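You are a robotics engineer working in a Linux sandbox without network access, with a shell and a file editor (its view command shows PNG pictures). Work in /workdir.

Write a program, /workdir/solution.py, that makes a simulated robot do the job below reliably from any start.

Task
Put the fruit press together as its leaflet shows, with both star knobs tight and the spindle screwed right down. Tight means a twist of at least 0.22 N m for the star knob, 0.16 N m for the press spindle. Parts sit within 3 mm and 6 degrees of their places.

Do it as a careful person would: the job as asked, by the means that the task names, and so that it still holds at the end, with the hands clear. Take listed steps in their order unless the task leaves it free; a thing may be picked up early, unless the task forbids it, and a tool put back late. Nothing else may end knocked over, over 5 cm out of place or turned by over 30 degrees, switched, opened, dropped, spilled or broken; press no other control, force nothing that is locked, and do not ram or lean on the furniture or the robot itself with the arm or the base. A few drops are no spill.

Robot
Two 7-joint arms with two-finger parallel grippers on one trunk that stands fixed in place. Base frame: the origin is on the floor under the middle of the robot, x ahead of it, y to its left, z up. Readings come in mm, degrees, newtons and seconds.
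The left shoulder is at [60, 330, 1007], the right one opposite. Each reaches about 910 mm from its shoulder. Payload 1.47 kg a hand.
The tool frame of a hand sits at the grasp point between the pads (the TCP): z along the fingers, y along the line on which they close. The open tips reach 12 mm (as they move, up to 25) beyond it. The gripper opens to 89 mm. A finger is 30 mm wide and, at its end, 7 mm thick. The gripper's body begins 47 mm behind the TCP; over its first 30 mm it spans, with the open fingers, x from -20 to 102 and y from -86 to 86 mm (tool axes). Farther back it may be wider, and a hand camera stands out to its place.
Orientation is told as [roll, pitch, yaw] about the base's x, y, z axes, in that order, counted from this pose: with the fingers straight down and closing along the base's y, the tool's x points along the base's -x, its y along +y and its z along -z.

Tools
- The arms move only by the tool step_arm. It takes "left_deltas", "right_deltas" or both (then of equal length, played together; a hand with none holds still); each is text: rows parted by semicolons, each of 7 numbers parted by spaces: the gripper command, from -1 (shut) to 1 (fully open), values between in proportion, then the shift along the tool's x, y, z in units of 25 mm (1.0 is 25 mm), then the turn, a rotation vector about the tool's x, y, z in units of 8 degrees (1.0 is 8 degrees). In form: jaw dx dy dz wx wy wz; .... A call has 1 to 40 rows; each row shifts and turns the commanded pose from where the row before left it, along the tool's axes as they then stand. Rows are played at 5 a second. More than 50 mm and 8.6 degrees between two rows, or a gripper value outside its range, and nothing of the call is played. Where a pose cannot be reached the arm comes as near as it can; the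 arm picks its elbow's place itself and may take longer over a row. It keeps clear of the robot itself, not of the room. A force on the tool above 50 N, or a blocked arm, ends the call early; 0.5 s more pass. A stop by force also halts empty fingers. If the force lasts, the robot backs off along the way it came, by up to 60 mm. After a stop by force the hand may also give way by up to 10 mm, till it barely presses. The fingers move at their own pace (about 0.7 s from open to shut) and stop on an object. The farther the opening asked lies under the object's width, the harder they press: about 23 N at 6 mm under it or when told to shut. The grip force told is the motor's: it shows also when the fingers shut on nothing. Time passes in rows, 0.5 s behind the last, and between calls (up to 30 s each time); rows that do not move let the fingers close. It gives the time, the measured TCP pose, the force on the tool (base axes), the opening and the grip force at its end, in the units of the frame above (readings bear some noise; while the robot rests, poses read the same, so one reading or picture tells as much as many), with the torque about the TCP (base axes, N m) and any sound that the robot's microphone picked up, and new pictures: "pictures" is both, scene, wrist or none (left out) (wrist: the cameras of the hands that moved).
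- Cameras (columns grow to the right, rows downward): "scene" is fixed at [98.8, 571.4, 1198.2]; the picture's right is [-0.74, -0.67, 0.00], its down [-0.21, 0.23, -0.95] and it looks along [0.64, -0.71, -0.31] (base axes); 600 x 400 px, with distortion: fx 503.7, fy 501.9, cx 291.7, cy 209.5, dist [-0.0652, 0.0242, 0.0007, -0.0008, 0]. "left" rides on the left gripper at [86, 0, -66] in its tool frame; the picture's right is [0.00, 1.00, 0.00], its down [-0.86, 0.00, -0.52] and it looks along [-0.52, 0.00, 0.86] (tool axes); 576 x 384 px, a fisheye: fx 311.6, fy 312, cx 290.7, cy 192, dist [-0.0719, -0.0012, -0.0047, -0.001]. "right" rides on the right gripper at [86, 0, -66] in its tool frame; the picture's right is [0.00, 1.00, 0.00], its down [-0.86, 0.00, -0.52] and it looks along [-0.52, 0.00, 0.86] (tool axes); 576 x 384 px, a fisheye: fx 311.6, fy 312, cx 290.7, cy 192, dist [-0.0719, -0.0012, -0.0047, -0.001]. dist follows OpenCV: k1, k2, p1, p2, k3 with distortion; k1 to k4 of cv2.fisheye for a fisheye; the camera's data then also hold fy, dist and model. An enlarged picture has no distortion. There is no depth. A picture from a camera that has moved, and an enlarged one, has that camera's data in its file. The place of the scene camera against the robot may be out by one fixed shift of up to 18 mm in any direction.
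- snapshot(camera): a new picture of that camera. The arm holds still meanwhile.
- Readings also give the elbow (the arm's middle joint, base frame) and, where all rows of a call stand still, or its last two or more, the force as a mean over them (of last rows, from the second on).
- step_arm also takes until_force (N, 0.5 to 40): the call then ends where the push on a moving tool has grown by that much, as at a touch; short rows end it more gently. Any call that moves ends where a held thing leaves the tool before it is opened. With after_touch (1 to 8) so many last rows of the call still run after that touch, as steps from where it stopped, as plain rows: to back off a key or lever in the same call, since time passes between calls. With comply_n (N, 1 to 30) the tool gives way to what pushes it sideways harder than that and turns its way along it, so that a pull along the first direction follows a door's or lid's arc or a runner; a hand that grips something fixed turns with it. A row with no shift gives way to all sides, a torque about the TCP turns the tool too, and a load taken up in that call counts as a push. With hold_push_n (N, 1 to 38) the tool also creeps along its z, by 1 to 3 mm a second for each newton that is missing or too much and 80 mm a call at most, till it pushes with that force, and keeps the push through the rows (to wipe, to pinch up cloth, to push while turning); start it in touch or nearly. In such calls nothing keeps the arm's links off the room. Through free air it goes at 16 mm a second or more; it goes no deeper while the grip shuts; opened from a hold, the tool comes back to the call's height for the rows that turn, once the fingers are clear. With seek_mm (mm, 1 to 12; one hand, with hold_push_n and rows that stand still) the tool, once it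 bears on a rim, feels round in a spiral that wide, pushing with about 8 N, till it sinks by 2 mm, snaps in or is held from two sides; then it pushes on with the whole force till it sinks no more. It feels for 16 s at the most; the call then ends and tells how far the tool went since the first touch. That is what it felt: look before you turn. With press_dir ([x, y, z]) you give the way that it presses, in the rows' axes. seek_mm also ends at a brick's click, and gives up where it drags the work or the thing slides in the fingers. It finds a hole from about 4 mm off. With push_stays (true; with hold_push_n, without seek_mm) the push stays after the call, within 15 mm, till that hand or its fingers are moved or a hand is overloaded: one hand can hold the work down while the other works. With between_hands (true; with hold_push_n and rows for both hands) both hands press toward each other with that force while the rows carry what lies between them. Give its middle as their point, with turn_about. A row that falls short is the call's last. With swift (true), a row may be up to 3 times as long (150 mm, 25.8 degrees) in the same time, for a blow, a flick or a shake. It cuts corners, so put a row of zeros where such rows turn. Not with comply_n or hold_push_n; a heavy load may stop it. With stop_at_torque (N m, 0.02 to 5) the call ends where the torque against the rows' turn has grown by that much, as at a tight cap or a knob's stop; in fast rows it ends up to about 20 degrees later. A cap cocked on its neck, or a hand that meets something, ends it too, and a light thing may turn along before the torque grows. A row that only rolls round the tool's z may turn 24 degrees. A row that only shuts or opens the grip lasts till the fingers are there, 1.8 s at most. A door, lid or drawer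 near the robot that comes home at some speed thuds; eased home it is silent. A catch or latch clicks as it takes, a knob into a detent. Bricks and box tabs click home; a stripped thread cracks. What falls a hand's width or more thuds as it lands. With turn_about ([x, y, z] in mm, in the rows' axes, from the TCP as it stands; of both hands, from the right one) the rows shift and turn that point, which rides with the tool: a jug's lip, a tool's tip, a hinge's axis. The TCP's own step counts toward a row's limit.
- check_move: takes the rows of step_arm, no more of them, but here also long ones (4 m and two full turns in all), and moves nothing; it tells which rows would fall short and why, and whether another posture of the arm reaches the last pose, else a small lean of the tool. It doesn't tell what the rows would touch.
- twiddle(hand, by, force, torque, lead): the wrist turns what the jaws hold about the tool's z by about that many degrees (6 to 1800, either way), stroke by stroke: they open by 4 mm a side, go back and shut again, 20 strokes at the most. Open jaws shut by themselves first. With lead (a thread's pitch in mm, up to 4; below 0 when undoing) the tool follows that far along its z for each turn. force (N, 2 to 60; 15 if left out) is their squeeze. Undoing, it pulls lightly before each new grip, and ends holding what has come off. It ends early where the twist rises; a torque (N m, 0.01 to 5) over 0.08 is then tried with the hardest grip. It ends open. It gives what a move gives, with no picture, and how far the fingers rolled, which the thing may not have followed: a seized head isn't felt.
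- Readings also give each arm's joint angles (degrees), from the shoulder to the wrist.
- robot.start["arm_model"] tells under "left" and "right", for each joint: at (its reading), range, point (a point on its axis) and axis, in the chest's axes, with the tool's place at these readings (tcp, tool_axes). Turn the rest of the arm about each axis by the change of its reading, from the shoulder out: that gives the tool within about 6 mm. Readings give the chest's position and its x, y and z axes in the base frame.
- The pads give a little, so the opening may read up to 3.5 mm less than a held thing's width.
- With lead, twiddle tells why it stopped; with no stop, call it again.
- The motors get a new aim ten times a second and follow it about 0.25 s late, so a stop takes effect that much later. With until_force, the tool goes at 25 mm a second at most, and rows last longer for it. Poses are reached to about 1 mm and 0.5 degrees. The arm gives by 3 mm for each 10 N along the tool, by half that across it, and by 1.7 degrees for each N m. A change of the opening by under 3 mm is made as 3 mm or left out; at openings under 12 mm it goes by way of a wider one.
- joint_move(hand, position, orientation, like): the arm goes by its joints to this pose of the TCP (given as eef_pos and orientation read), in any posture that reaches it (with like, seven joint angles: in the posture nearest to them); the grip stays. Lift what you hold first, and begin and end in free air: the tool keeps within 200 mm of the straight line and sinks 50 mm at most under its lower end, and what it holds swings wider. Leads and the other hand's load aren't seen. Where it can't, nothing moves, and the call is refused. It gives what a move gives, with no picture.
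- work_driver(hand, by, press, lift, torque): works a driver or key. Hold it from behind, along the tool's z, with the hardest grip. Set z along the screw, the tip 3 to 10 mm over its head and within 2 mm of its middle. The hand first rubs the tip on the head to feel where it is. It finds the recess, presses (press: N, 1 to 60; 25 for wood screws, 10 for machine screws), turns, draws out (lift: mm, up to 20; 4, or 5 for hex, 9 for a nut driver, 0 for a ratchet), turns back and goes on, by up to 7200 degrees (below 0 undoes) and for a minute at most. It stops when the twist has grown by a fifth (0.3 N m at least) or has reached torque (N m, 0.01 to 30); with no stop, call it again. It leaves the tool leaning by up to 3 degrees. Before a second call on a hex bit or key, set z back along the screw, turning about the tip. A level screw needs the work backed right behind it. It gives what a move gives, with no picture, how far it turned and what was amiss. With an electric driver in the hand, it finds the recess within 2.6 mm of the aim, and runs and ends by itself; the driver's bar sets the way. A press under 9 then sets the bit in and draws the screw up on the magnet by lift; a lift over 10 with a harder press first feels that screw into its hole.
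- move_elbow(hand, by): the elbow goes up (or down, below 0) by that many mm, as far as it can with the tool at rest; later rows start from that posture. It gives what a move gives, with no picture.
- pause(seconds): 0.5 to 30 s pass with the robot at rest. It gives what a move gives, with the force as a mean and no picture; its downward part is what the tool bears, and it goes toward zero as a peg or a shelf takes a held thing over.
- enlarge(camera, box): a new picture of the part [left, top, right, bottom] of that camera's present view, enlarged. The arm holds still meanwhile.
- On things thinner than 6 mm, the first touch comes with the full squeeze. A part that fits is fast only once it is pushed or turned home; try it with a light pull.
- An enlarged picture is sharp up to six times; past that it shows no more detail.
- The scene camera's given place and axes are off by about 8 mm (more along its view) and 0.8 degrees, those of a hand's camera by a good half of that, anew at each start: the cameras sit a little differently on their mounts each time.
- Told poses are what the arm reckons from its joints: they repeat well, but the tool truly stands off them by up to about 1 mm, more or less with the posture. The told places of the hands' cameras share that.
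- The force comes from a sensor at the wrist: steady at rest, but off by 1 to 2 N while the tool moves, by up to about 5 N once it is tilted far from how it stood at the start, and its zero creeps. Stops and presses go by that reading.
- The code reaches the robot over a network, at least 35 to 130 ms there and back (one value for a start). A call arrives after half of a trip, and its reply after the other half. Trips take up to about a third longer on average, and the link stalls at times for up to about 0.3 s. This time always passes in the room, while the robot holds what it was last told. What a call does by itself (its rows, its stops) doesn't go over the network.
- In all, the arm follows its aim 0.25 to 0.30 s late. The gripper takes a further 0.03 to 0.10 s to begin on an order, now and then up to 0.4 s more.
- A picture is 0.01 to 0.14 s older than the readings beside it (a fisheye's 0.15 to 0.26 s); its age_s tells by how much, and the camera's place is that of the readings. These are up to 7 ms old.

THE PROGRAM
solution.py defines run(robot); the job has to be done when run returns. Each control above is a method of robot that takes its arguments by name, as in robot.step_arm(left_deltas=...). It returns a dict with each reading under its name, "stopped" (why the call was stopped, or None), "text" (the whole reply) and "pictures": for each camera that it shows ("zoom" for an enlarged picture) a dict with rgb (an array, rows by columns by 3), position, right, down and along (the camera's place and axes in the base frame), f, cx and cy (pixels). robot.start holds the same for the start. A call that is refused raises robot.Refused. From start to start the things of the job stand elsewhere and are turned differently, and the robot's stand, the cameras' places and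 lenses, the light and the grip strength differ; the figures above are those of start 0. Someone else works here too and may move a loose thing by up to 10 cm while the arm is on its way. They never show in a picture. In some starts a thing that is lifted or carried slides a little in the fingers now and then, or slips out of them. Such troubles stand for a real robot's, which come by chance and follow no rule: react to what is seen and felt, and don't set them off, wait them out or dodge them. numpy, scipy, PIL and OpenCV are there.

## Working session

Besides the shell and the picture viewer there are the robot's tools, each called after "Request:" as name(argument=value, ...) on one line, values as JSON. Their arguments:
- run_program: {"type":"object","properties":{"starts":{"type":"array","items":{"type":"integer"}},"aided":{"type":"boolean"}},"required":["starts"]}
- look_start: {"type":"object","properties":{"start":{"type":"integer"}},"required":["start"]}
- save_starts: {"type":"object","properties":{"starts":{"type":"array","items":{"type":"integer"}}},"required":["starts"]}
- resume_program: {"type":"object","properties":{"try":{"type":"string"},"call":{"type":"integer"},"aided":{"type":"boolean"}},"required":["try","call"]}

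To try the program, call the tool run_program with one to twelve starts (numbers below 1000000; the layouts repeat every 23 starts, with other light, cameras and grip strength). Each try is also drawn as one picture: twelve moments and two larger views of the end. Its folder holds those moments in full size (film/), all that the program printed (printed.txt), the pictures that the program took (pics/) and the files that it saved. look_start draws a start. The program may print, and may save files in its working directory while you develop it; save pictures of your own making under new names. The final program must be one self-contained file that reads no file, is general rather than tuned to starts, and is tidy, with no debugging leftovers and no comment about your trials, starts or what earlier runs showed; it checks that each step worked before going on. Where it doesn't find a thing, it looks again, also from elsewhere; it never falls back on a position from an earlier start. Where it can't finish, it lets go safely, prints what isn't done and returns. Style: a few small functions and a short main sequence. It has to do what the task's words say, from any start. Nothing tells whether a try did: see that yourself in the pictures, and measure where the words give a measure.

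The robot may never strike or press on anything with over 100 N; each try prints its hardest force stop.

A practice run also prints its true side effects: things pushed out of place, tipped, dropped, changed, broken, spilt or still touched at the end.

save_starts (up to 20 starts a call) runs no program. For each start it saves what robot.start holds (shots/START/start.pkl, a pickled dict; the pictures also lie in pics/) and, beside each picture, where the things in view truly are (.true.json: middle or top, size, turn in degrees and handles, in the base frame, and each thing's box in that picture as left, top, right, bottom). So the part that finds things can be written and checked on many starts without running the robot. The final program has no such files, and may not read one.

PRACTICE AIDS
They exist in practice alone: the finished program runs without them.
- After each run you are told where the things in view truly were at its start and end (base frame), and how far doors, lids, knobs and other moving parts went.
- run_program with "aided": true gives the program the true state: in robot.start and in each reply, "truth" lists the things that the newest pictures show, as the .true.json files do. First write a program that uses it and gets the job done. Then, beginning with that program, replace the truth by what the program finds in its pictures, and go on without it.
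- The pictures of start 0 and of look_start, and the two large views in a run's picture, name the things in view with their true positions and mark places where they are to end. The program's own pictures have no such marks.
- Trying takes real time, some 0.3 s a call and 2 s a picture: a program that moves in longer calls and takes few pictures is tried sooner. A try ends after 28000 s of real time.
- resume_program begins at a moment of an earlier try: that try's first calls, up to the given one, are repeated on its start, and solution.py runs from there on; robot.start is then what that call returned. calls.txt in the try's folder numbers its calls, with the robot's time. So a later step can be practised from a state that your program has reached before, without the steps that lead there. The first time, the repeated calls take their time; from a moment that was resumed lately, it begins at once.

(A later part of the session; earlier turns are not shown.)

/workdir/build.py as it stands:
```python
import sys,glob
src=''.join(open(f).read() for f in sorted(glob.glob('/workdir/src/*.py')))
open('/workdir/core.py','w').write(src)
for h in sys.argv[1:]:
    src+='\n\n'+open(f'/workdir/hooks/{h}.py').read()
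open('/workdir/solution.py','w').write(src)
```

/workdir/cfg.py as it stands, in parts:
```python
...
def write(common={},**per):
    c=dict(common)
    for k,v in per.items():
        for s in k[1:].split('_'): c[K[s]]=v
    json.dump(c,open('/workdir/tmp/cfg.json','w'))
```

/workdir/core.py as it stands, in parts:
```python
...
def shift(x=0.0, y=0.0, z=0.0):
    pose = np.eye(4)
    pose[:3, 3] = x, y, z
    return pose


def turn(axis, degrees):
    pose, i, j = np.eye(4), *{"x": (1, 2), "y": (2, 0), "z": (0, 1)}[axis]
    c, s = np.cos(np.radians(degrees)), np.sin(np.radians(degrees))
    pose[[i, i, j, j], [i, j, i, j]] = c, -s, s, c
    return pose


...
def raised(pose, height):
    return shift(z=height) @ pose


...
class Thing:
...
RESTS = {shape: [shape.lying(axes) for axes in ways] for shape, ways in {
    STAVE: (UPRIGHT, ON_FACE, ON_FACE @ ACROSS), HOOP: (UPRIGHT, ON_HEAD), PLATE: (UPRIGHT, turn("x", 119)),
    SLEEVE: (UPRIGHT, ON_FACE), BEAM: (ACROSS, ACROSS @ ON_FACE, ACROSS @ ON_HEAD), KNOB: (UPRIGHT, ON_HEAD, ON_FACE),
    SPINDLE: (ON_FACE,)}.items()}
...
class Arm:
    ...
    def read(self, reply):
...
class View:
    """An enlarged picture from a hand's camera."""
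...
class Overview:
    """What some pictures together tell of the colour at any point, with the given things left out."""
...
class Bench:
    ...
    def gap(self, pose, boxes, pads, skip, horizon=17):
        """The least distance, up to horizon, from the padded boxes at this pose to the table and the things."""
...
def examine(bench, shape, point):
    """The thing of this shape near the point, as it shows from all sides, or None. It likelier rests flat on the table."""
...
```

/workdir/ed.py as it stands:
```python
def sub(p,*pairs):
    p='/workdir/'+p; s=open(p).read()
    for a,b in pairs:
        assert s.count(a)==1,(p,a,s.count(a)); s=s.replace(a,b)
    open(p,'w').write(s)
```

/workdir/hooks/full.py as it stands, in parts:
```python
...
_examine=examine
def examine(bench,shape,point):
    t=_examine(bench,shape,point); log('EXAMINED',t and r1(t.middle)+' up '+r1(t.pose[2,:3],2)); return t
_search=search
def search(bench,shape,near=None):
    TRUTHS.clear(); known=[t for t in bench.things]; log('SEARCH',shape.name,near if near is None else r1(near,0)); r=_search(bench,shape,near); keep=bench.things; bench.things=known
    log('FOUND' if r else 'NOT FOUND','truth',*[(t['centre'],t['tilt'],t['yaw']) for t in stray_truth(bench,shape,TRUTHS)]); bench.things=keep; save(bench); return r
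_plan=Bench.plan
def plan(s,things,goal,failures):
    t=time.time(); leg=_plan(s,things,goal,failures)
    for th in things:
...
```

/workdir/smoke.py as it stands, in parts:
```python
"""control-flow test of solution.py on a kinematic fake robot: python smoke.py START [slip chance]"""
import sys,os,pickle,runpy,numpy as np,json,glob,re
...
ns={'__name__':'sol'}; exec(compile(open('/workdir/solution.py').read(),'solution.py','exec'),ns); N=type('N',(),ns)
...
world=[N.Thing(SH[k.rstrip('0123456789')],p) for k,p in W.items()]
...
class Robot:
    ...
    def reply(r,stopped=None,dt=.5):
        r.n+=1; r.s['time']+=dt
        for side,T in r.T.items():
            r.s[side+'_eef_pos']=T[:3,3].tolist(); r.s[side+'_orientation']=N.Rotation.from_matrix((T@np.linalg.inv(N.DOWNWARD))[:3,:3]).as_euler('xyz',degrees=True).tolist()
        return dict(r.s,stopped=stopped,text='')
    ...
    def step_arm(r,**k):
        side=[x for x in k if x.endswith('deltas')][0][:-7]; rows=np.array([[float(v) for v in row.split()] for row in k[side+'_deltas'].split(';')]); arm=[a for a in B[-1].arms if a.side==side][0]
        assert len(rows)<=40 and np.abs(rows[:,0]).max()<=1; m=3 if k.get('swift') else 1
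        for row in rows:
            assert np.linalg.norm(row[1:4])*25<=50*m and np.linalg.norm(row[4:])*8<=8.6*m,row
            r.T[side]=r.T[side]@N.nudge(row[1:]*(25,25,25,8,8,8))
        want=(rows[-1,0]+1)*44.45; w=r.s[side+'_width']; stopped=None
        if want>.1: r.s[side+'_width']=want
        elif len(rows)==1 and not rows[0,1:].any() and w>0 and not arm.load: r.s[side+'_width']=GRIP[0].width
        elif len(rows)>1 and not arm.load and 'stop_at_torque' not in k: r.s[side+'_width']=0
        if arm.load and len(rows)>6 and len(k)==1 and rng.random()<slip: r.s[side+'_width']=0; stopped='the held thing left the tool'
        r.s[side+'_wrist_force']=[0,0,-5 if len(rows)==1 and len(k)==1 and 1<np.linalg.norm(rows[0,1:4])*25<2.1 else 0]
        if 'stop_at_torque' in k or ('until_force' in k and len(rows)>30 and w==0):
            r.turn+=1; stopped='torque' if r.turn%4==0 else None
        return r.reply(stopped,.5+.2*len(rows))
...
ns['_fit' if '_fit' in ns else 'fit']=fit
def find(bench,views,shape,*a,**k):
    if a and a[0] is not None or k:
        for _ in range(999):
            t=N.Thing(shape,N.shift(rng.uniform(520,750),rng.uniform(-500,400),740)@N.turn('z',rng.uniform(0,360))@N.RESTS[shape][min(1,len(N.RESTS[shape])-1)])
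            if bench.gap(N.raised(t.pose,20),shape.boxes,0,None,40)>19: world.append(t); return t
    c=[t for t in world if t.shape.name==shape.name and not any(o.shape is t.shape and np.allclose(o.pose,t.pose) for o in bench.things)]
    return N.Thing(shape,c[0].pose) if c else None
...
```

```bash
cd /workdir; cat src/6_handle.py src/7_main.py
```

```text
# ---------------------------------------------------------------- taking and fitting a part

def let_go(arm, grip):
    """Opens the fingers and takes the hand clear."""
    arm.load = None
    arm.set_opening(grip.opening)
    back, above = way_out(arm.pose, grip)
    arm.travel(line(arm.pose, back, 10) + line(back, above, 14))


def seen_at(bench, arm, thing, spans):
    """The thing's pose as a close picture shows it within the spans."""
    match = fit([arm.picture(thing.middle, thing.shape.radius + 12)], thing, spans, bench.things)
    if match.score < 0.45:
        thing.in_doubt = True
        raise Trouble(f"the {thing.shape.name} is not where it was")
    return match.pose


def take(bench, leg):
    """Takes hold of the leg's thing, where a last picture shows it, and lifts it."""
    arm, grip, thing = leg.arm, leg.grip, leg.take.thing
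    thing.pose = leg.take.pose
    bench.move(arm, way_out(thing.pose @ grip.pose, grip)[-1], grip.opening)
    thing.pose = seen_at(bench, arm, thing, (4, 4, 0, 0, 0, yaw_span(thing, 5)))
    tool = thing.pose @ grip.pose
    if bench.clearance(arm, tool, grip.opening, thing) < 0.3:
        raise Trouble(f"no room for the fingers at the {thing.shape.name}")
    back, above = way_out(tool, grip)
    thing.in_doubt = True
    arm.travel(line(arm.pose, above) + line(above, raised(back, 40), 10))
    if arm.feel([back, tool], 6):
        arm.travel([raised(arm.pose, 1.5)])
    offset = step_between(tool, arm.pose) * (1, 0, 1, 0, 1, 0)
    if norm(offset[:3]) < 5:
        arm.set_opening(0)
    if abs(arm.width + 1 - grip.width) > 4 or norm(offset[:3]) >= 5:
        let_go(arm, grip)
        raise Trouble(f"the {thing.shape.name} was missed")
    arm.load, arm.grip, thing.in_doubt = thing, grip.pose @ nudge(offset), False
    arm.travel(line(arm.pose, raised(arm.pose, 25), 8))


def gauge_load(bench, arm, spans):
    """Measures how the load sits in the fingers."""
    match = fit([arm.picture(arm.load.middle, arm.load.shape.radius + 15)], arm.load, spans, bench.things, arm.pose)
    if match.score > 0.45:
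        arm.load.pose, arm.grip = match.pose, inv(match.pose) @ arm.pose


def sighted(bench, arm, goal):
    """The correction that a picture from here makes to the goal's place."""
    if not goal.host:
        return np.eye(4)
    match = fit([arm.picture(goal.pose[:3, 3], 150)], goal.host, (2.5, 2.5, 0, 0, 0, 0.6), bench.things)
    return match.pose @ inv(goal.host.pose) if match.score > 0.6 else np.eye(4)


def lower_in(arm, goal, seat, gap, seek):
    """Lowers the load to gap above the pose seat, feeling for the opening if it lands beside it; true if it went in."""
    def height():
        return arm.load.pose[2, 3] - seat[2, 3]

    tool = seat @ arm.grip
    arm.travel(line(arm.pose, raised(tool, height())))
    touched = (arm.feel([raised(tool, goal.entry + 7)], 6)
               or arm.feel([raised(tool, goal.entry + 4), raised(tool, gap or -3)], 5, stride=3))
    if touched and goal.entry and height() > gap + 3:
        arm.play([arm.pose], hold_push_n=6, seek_mm=seek, press_dir=(-arm.pose[2, :3]).tolist())
    return not touched or height() < max(gap + 2, 10)


def thread_takes(arm, goal, hanging):
    """Turns the load clockwise; true if a light pull then shows that its thread holds."""
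    axis = arm.load.pose[:3, 3]
    arm.play(arc(raised(arm.pose, -0.5), axis, 0, -goal.swing, 6), stop_at_torque=0.25)
    for _ in range(4):
        arm.play([raised(arm.pose, 2)])
        if hanging - arm.force[2] > 3:
            return True
    return False


def set_down(bench, leg):
    """Carries the load to the leg's goal, lets go of it there and looks that it stays."""
    arm, thing, goal = leg.arm, leg.arm.load, leg.goal
    seat = raised(leg.put.pose, -leg.put.gap)
    first = (4, 0.8, 4, 3, 6, 2) if thing.astray else (1.5, 0.8, 1, 1, 1.5, 1)
    for spans, seek in ((first, 4), ((8, 0.8, 12, 1, 12, 1), 6), ((3, 0.8, 3, 1, 3, 1), 9)):
        bench.move(arm, raised(leg.put.pose, goal.hover) @ arm.grip)
        gauge_load(bench, arm, spans)
        hanging = arm.force[2]
        if (lower_in(arm, goal, sighted(bench, arm, goal) @ seat, leg.put.gap, seek)
                and (not goal.swing or thread_takes(arm, goal, hanging))):
            break
        arm.travel(line(arm.pose, raised(arm.pose, leg.put.pose[2, 3] + goal.hover - thing.pose[2, 3]), 10))
    else:
        raise Trouble(f"the {thing.shape.name} does not go in")
    thing.pose = seat @ turn("z", bearing((inv(seat) @ thing.pose)[:, 0]) if goal.swing else 0)
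    thing.astray = True
    let_go(arm, leg.grip)
    seen_at(bench, arm, thing, (3, 3, 6, 1.5, 1.5, yaw_span(thing, 4)))


def is_at(thing, goal):
    """Whether a thing sits at the goal, however it is turned about its own axis."""
    return (norm(thing.middle - moved(goal.pose, thing.shape.middle)) < 4
            and abs(thing.pose[:3, 2] @ goal.pose[:3, 2]) > cos(5))


def recover(bench, leg):
    """Puts down what is left in the hand after a mishap, and looks for all things whose place is in doubt."""
    if leg and leg.arm.load:
        set_down(bench, bench.stowing(leg))
    for thing in [thing for thing in bench.things if thing.in_doubt]:
        bench.things.remove(thing)
        search(bench, thing.shape, thing.middle) or search(bench, thing.shape)


def put_in(bench, shape, goal):
    """Gets a part of this shape into the goal, whatever befalls it on the way, and returns it."""
    leg, failures = None, []
    for _ in range(16):
        try:
            recover(bench, leg)
            if not bench.all(shape) and not search(bench, shape):
                break
            for thing in bench.all(shape):
                if is_at(thing, goal):
                    thing.fitted = True
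                    return thing
            leg = bench.plan(bench.all(shape), goal, failures)
            if not leg:
                break
            take(bench, leg)
            set_down(bench, leg)
        except Trouble as trouble:
            print("Trying again, as", trouble)
            failures += [leg] if leg else []
    raise Trouble(f"a {shape.name} could not be {'brought to its place' if bench.all(shape) else 'found'}")


# ---------------------------------------------------------------- tightening

KNOB_PITCH, KNOB_TWIST = 1.5, 0.32
SPINDLE_PITCH, SPINDLE_TWIST, CRANK_RADIUS = 4, 0.25, 39
# The shut fingers beside the spindle's hub, with their tips below its bar.
CRANKS = [grip_at((0, 0, BAR_HEIGHT), 0, lean, 15 * cos(lean) + 13.5 * np.tan(np.radians(lean)), 17, 0, 0)
          for lean in (15, 20, 25, 30, 35)]


def widest_stroke(bench, knob):
    """The arm, grip and tool pose for the widest stroke that can be made on a knob, and that stroke."""
    stances, grips = [Stance(0, knob.pose @ spin, knob) for spin in KNOB.spins], GRIPS[KNOB][:20:2]
    for sweep in (144, 108, 72, 36):
        efforts = bench.efforts(grips, stances, Goal(None, knob.pose, swing=sweep))
        choices = [(stance.cost + grip.cost, arm, grip, stance.pose @ grip.pose)
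                   for (arm, grip), effort in zip(itertools.product(bench.arms, grips), efforts)
                   for stance in [bench.best_clear(arm, grip, stances, effort, sweep)] if stance.cost < 8]
        if choices:
            return (*min(choices, key=lambda choice: choice[0])[1:], sweep)
    raise Trouble("a star knob is out of reach")


def tighten_knob(bench, knob):
    """Screws a knob down stroke by stroke until it takes the twist."""
    arm, grip, tool, sweep = widest_stroke(bench, knob)
    axis, seat = knob.pose[:3, 3], bench.table + BEAM_TOP
    full = 360 * (axis[2] - seat) / KNOB_PITCH
    bench.move(arm, raised(tool, HOVER), grip.opening)
    arm.feel([tool], 6)
    rest = arm.twist(axis)
    for turned in range(0, int(full) + 1500, sweep):
        start = raised(tool, -KNOB_PITCH * min(turned + sweep / 2, full) / 360)
        back = wrapped(heading_of(start) - heading_of(arm.aim) - sweep / 2) + sweep / 2
        arm.travel(arc(start, axis, -back, 0, 22), strained=True, swift=True)
        arm.set_opening(0)
        if arm.play(arc(start, axis, 0, -sweep, 8), strained=True, stop_at_torque=0.2):
            for _ in range(10):
                if arm.twist(axis) - rest > KNOB_TWIST:
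                    knob.pose = raised(knob.pose, seat - axis[2])
                    let_go(arm, grip)
                    if turned + sweep < full - 600:
                        raise Trouble("a star knob jams above the crossbeam")
                    return
                arm.play([swung(arm.pose, axis, -2)])
        arm.set_opening(grip.opening)
    let_go(arm, grip)
    raise Trouble("a star knob does not come tight")


def crank_stance(bench, spindle):
    """The arm, and its tool pose on the spindle's axis, that best go round the spindle."""
    drop, choices = bench.table + NUT_TOP - HUB_FOOT - spindle.pose[2, 3], []
    for arm, grip, heading in itertools.product(bench.arms, CRANKS, range(-90, 91, 15)):
        tool = shift(*spindle.pose[:3, 3]) @ turn("z", heading) @ grip.pose
        tools = np.array([shift(x, y, z) @ tool for x, y, _ in circle(CRANK_RADIUS, 0, 8) for z in (drop, HOVER)])
        choices.append((arm.strain(tools).max() + grip.cost, arm, tool, tools[::2]))
    for cost, arm, tool, tools in sorted(choices, key=lambda choice: choice[0]):
        if np.isfinite(cost) and all(bench.clearance(arm, pose, 0, spindle) > 3 for pose in tools):
            return arm, tool
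    raise Trouble("the spindle is out of reach")


def tighten_spindle(bench, spindle):
    """Cranks the spindle down by its bar, slowly toward the end, until it takes the twist."""
    arm, tool = crank_stance(bench, spindle)
    axis, start = spindle.pose[:3, 3], bearing(spindle.pose[:, 0]) + 90
    travel = axis[2] - (bench.table + NUT_TOP - HUB_FOOT)

    def crank(angle):
        drop = min(travel, SPINDLE_PITCH * angle / 360)
        return shift(CRANK_RADIUS * cos(start - angle), CRANK_RADIUS * cos(start - angle - 90), -drop) @ tool

    def takes_twist(angle):
        arm.travel([crank(angle - 10)])
        rest = arm.twist(axis)
        for step in np.arange(0, 36, 1.5):
            arm.play([crank(angle + step)], strained=True)
            if arm.twist(axis) - rest > SPINDLE_TWIST:
                arm.travel([crank(angle + step - 10), crank(angle + step - 20)])
                return True
        return False

    bench.move(arm, raised(crank(0), HOVER), 0)
    arm.feel([crank(0)], 6)
    turned, full, tight = 0, 360 * travel / SPINDLE_PITCH, False
    while turned < full + 900 and not tight:
        stride = 6 if turned < full - 300 else 1.8
        stopped = arm.play([crank(turned + stride * i) for i in range(1, 37)], until_force=4)
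        turned += wrapped(start - bearing(arm.aim[:3, 3] - tool[:3, 3]) - turned - 120) + 120
        tight = stopped and takes_twist(turned)
    arm.travel(line(arm.pose, raised(arm.pose, HOVER), 14))
    if not tight or turned < full - 270:
        raise Trouble("the spindle does not come right down and tight")
    spindle.pose = raised(spindle.pose, -travel)


# ---------------------------------------------------------------- the job

def fit_staves(bench, base):
    """The far sockets come first and apart, as they may be reached only with the fingers on a stave's edges."""
    for angle in (0, -60, 60, -30, -90, -120, 30, -150, 90, 120, 150, 180):
        socket = base.pose @ turn("z", angle) @ shift(SOCKET_RADIUS, 0, SOCKET_FLOOR) @ turn("z", 90)
        put_in(bench, STAVE, Goal(base, socket, 112, SOCKET_TOP - SOCKET_FLOOR, (0, 5, 9, 14)))


def fit_hoop(bench, base):
    put_in(bench, HOOP, Goal(base, base.pose @ shift(z=HOOP_FOOT), 40, 14, (0, 5, 9)))


def fit_plate(bench, base):
    put_in(bench, PLATE, Goal(base, base.pose @ shift(z=SOCKET_TOP), 105, 85))


def fit_sleeves(bench, base):
    for y in (-ROD_Y, ROD_Y):
        put_in(bench, SLEEVE, Goal(base, base.pose @ shift(0, y, POST_TOP), 106, ROD_TOP - POST_TOP))


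def fit_beam(bench, base):
    put_in(bench, BEAM, Goal(base, base.pose @ shift(z=BEAM_FOOT) @ turn("z", 90), 46, ROD_TOP - BEAM_FOOT))


def fit_knobs(bench, base):
    for y in (ROD_Y, -ROD_Y):
        tighten_knob(bench, put_in(bench, KNOB, Goal(base, base.pose @ shift(0, y, ROD_TOP - 1), 18, swing=60)))


def fit_spindle(bench, base):
    beam = bench.all(BEAM, fitted=True)[0]
    nut = base.pose @ shift(z=NUT_TOP - PILOT)
    tighten_spindle(bench, put_in(bench, SPINDLE, Goal(beam, nut, PILOT + 16, PILOT)))


STEPS = [("staves", fit_staves), ("hoop", fit_hoop), ("pressing plate", fit_plate), ("sleeves", fit_sleeves),
         ("crossbeam", fit_beam), ("star knobs", fit_knobs), ("spindle", fit_spindle)]


def withdraw(bench):
    """Takes the working hand clear, after lowering whatever it still holds until it rests."""
    arm = bench.active
    if arm and arm.load:
        arm.feel([raised(arm.pose, bench.table - arm.pose[2, 3])], 4)
        arm.load = None
        arm.set_opening(arm.width + 10)
    if arm:
        bench.park(arm)


def run(robot):
    bench, undone = Bench(robot), list(STEPS)
    try:
        get_bearings(bench)
        while undone:
            undone[0][1](bench, bench.all(BASE)[0])
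            undone.pop(0)
    except (Trouble, robot.Refused) as trouble:
        print(f"Not done: {', '.join(name for name, _ in undone)}; {trouble}.")
    try:
        withdraw(bench)
    except (Trouble, robot.Refused) as trouble:
        print(f"The hand is not clear: {trouble}.")
```

```bash
cd /workdir; python - <<'E'
from ed import sub
s=open('smoke.py').read()
a=s.index("def find(bench,views,shape,*a,**k):"); b=s.index("    c=[t for t in world")
s=s[:a]+'''def examine(bench,shape,point):
    for _ in range(999):
        t=N.Thing(shape,N.shift(rng.uniform(520,750),rng.uniform(-500,400),740)@N.turn('z',rng.uniform(0,360))@N.RESTS[shape][min(1,len(N.RESTS[shape])-1)])
        if bench.gap(N.raised(t.pose,20),shape.boxes,0,None,40)>19: world.append(t); return t
ns['_examine' if '_examine' in ns else 'examine']=examine
N.Overview.candidates=lambda s,marks,area,levels,slope:[(.8,N.shift(600,0,740))]
N.View.table_tones=lambda s,t:np.zeros(3)
def find(bench,views,shape):
'''+s[b:]
s=s.replace("r.turn%4==0","r.turn%16==0").replace("r.n+=1; r.s['time']+=dt","r.n+=1; r.s['time']+=dt; r.s['left_joint angles']=r.s['right_joint angles']=[0,0,0,110,0,60,0]")
open('smoke.py','w').write(s)
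E
python build.py spy full drop; time python smoke.py 3 0.05 | tail -20; grep TAKE tmp/smoke/log.txt | cut -c1-170
```

```text
Trying again, as the stave slipped out of the fingers
smoke end: calls 457 robot time 917
[38] TAKE stave r g37 w24 take (704 60 864) lean25 h0  c2.1 | put (786 -150 885) lean25 h-0  c0.4 gap0 
[53] TAKE stave r g0 w10 take (632 54 851) lean10 h90  c0.8 | put (750 -205 872) lean10 h30  c1.7 gap0 
[68] TAKE stave r g38 w24 take (699 98 864) lean35 h0  c2.3 | put (753 -103 885) lean35 h60  c0.6 gap0 
[83] TAKE stave r g20 w10 take (632 86 864) lean30 h90  c0.8 | put (771 -191 894) lean30 h60  c4.3 gap9 
[98] TAKE stave r g18 w10 take (631 124 853) lean30 h90  c0.8 | put (713 -210 874) lean30 h-0  c2.1 gap0 
[113] TAKE stave r g18 w10 take (631 162 853) lean30 h90  c1.4 | put (685 -196 874) lean30 h-30  c1.4 gap0 
[128] TAKE stave r g39 w24 take (693 136 863) lean45 h0  c1.7 | put (769 -125 898) lean45 h30  c6.7 gap14 
[143] TAKE stave r g27 w10 take (631 198 853) lean40 h90  c1.4 | put (667 -168 874) lean40 h-60  c2.0 gap0 
[158] TAKE stave l g27 w10 take (631 264 853) lean40 h-90  c1.4 | put (711 -90 874) lean40 h-0  c1.4 gap0 
[175] TAKE stave l g116 w10 take (703 271 841) lean55 h-90  c2.0 | put (678 -109 862) lean55 h30  c3.4 gap0 
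[190] TAKE stave l g37 w24 take (703 174 864) lean25 h0  c2.4 | put (674 -120 899) lean25 h-30  c5.7 gap14 
[207] TAKE stave r g44 w24 take (550 175 772) lean35 h112 CAMLOW c3.3 | put (651 -107 876) lean55 h-30  c6.7 gap14 
[222] TAKE stave l g35 w10 take (703 218 864) lean40 h-90  c1.3 | put (666 -145 885) lean40 h-90  c3.2 gap0 
[239] TAKE hoop r g1 w16 take (753 -485 774) lean35 h-54  c1.3 | put (766 -199 896) lean35 h45  c4.6 gap9 
[256] TAKE pressing plate l g4 w32 take (816 160 824) lean30 h-38  c0.4 | put (717 -145 870) lean30 h-30  c3.0 gap0 
[273] TAKE sleeve r g6 w22 take (528 47 801) lean30 h90  c0.8 | put (716 -262 901) lean30 h-30  c0.8 gap0 
[290] TAKE sleeve r g6 w22 take (563 287 801) lean30 h45  c0.8 | put (714 -32 901) lean30 h-0  c0.7 gap0 
[305] TAKE crossbeam r g12 w36 take (553 -132 773) lean30 h111  c2.4 | put (726 -160 933) lean30 h90  c2.0 gap0 
[320] TAKE star knob r g6 w33 take (570 -490 774) lean30 h40  c1.6 | put (721 -41 965) lean30 h60  c0.5 gap0 
[410] TAKE star knob r g6 w33 take (520 -389 774) lean30 h81  c2.2 | put (717 -273 965) lean30 h30  c0.5 gap0 
[500] TAKE spindle r g31 w8 take (618 -354 773) lean20 h141 CAMLOW c1.9 | put (526 -172 773) lean20 h160 CAMLOW c1.1 gap0 STATION up0
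[514] TAKE spindle r g6 w28 take (547 -191 776) lean35 h-110 CAMLOW c1.0 | put (726 -172 953) lean55 h90  c2.6 gap0 
real	0m26.887s
user	0m26.918s
sys	0m0.128s
```

```bash
cd /workdir; cat cfg.py; cat st.py; cat lg.sh; free -m; python - <<'E'
from cfg import write
E
python - <<'E'
import sys; sys.path.insert(0,'/workdir')
from cfg import write
write({}, s7_8=dict(drop={'stave':0.4},limit=2400,skip=['hoop','pressing plate','sleeves','crossbeam','star knobs','spindle']),
 s9_10_11=dict(drop={'hoop':.7,'plate':.7,'sleeve':.7,'crossbeam':.7,'knob':.7,'spindle':1},limit=2400,skip=['staves'],loose=True))
E
cat tmp/cfg.json
```

```text
import json
K=json.load(open('/workdir/tmp/keys.json'))
def write(common={},**per):
    c=dict(common)
    for k,v in per.items():
        for s in k[1:].split('_'): c[K[s]]=v
    json.dump(c,open('/workdir/tmp/cfg.json','w'))
"""summary of fits and events in runs"""
from rv import *
import sys,re,os
np.set_printoptions(suppress=True,linewidth=200)
for run in sorted(sum((glob.glob('runs/'+a+'*') for a in sys.argv[1:]),[])):
    if not os.path.exists(run+'/fits.pkl'): continue
    F=[f for f in fits(run) if len(f['views'])==1 and f['views'][0][0]>36]; print('==',run)
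    def step(f):
        fr=shift(*moved(f['before'],SHAPES[f['shape']].middle)) if f['frame'] is None else f['frame']; return step_between(fr,f['after']@inv(f['before'])@fr)
    for i,f in enumerate(F):
        s=step(f); c=f['views'][0][0]; sp=f['spans']; tag=None
        if sp[0]==8 and f['frame'] is not None:
            g=F[i-1]
            if .8*f['score']>g['score'] or max(f['score'],g['score'])<.6: tag='SLID still %.2f'%g['score']
        elif f['frame'] is None and (f['score']<.62 or norm(s[:3])>2.6): tag={4:'hover',2.5:'host',2:'after'}.get(sp[0],'?')
        if tag: print('  ',c,f['shape'],tag,'%.2f sh %.2f'%(f['score'],f['share']),s.round(1))
    L=open(run+'/log.txt').read().split('\n')
    ev=[l.split()[0]+k for l in L for k,p in(('seek','seek_mm'),('thud','thud'),('left','left the tool'),('click','click'),('crack','crack'),('REF','REFUSED'),('short','fell short'),('50N','above 50')) if p in l and l.startswith('[')]
    print('   events',*ev)
    Fm=[(max(abs(float(x)) for x in m.group(2).split()),m.group(1)) for l in L for m in [re.search(r'^(\[\d+\]).* F \[([^]]*)\]',l)] if m]
    print('   max force',sorted(Fm)[-3:])
#!/bin/bash
# lg.sh run from to : log lines between calls, joints cut
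awk -v a=${2:-37} -v b=${3:-99999} '{n=substr($1,2)+0; if($1 !~ /^\[/) n=last; last=n; if(n>=a && n<=b) print}' runs/$1/log.txt | sed -E 's/ j \[[^]]*\]//; s/ +/ /g; s/ of \[[^]]*\]//; s/ [0-9.]+s$//' | cut -c1-${4:-230}
               total        used        free      shared  buff/cache   available
Mem:            3984         318        3479          13         408        3666
Swap:              0           0           0
{"798,-435": {"drop": {"stave": 0.4}, "limit": 2400, "skip": ["hoop", "pressing plate", "sleeves", "crossbeam", "star knobs", "spindle"]}, "782,-359": {"drop": {"stave": 0.4}, "limit": 2400, "skip": ["hoop", "pressing plate", "sleeves", "crossbeam", "star knobs", "spindle"]}, "785,-322": {"drop": {"hoop": 0.7, "plate": 0.7, "sleeve": 0.7, "crossbeam": 0.7, "knob": 0.7, "spindle": 1}, "limit": 2400, "skip": ["staves"], "loose": true}, "909,-349": {"drop": {"hoop": 0.7, "plate": 0.7, "sleeve": 0.7, "crossbeam": 0.7, "knob": 0.7, "spindle": 1}, "limit": 2400, "skip": ["staves"], "loose": true}, "798,-391": {"drop": {"hoop": 0.7, "plate": 0.7, "sleeve": 0.7, "crossbeam": 0.7, "knob": 0.7, "spindle": 1}, "limit": 2400, "skip": ["staves"], "loose": true}}
```

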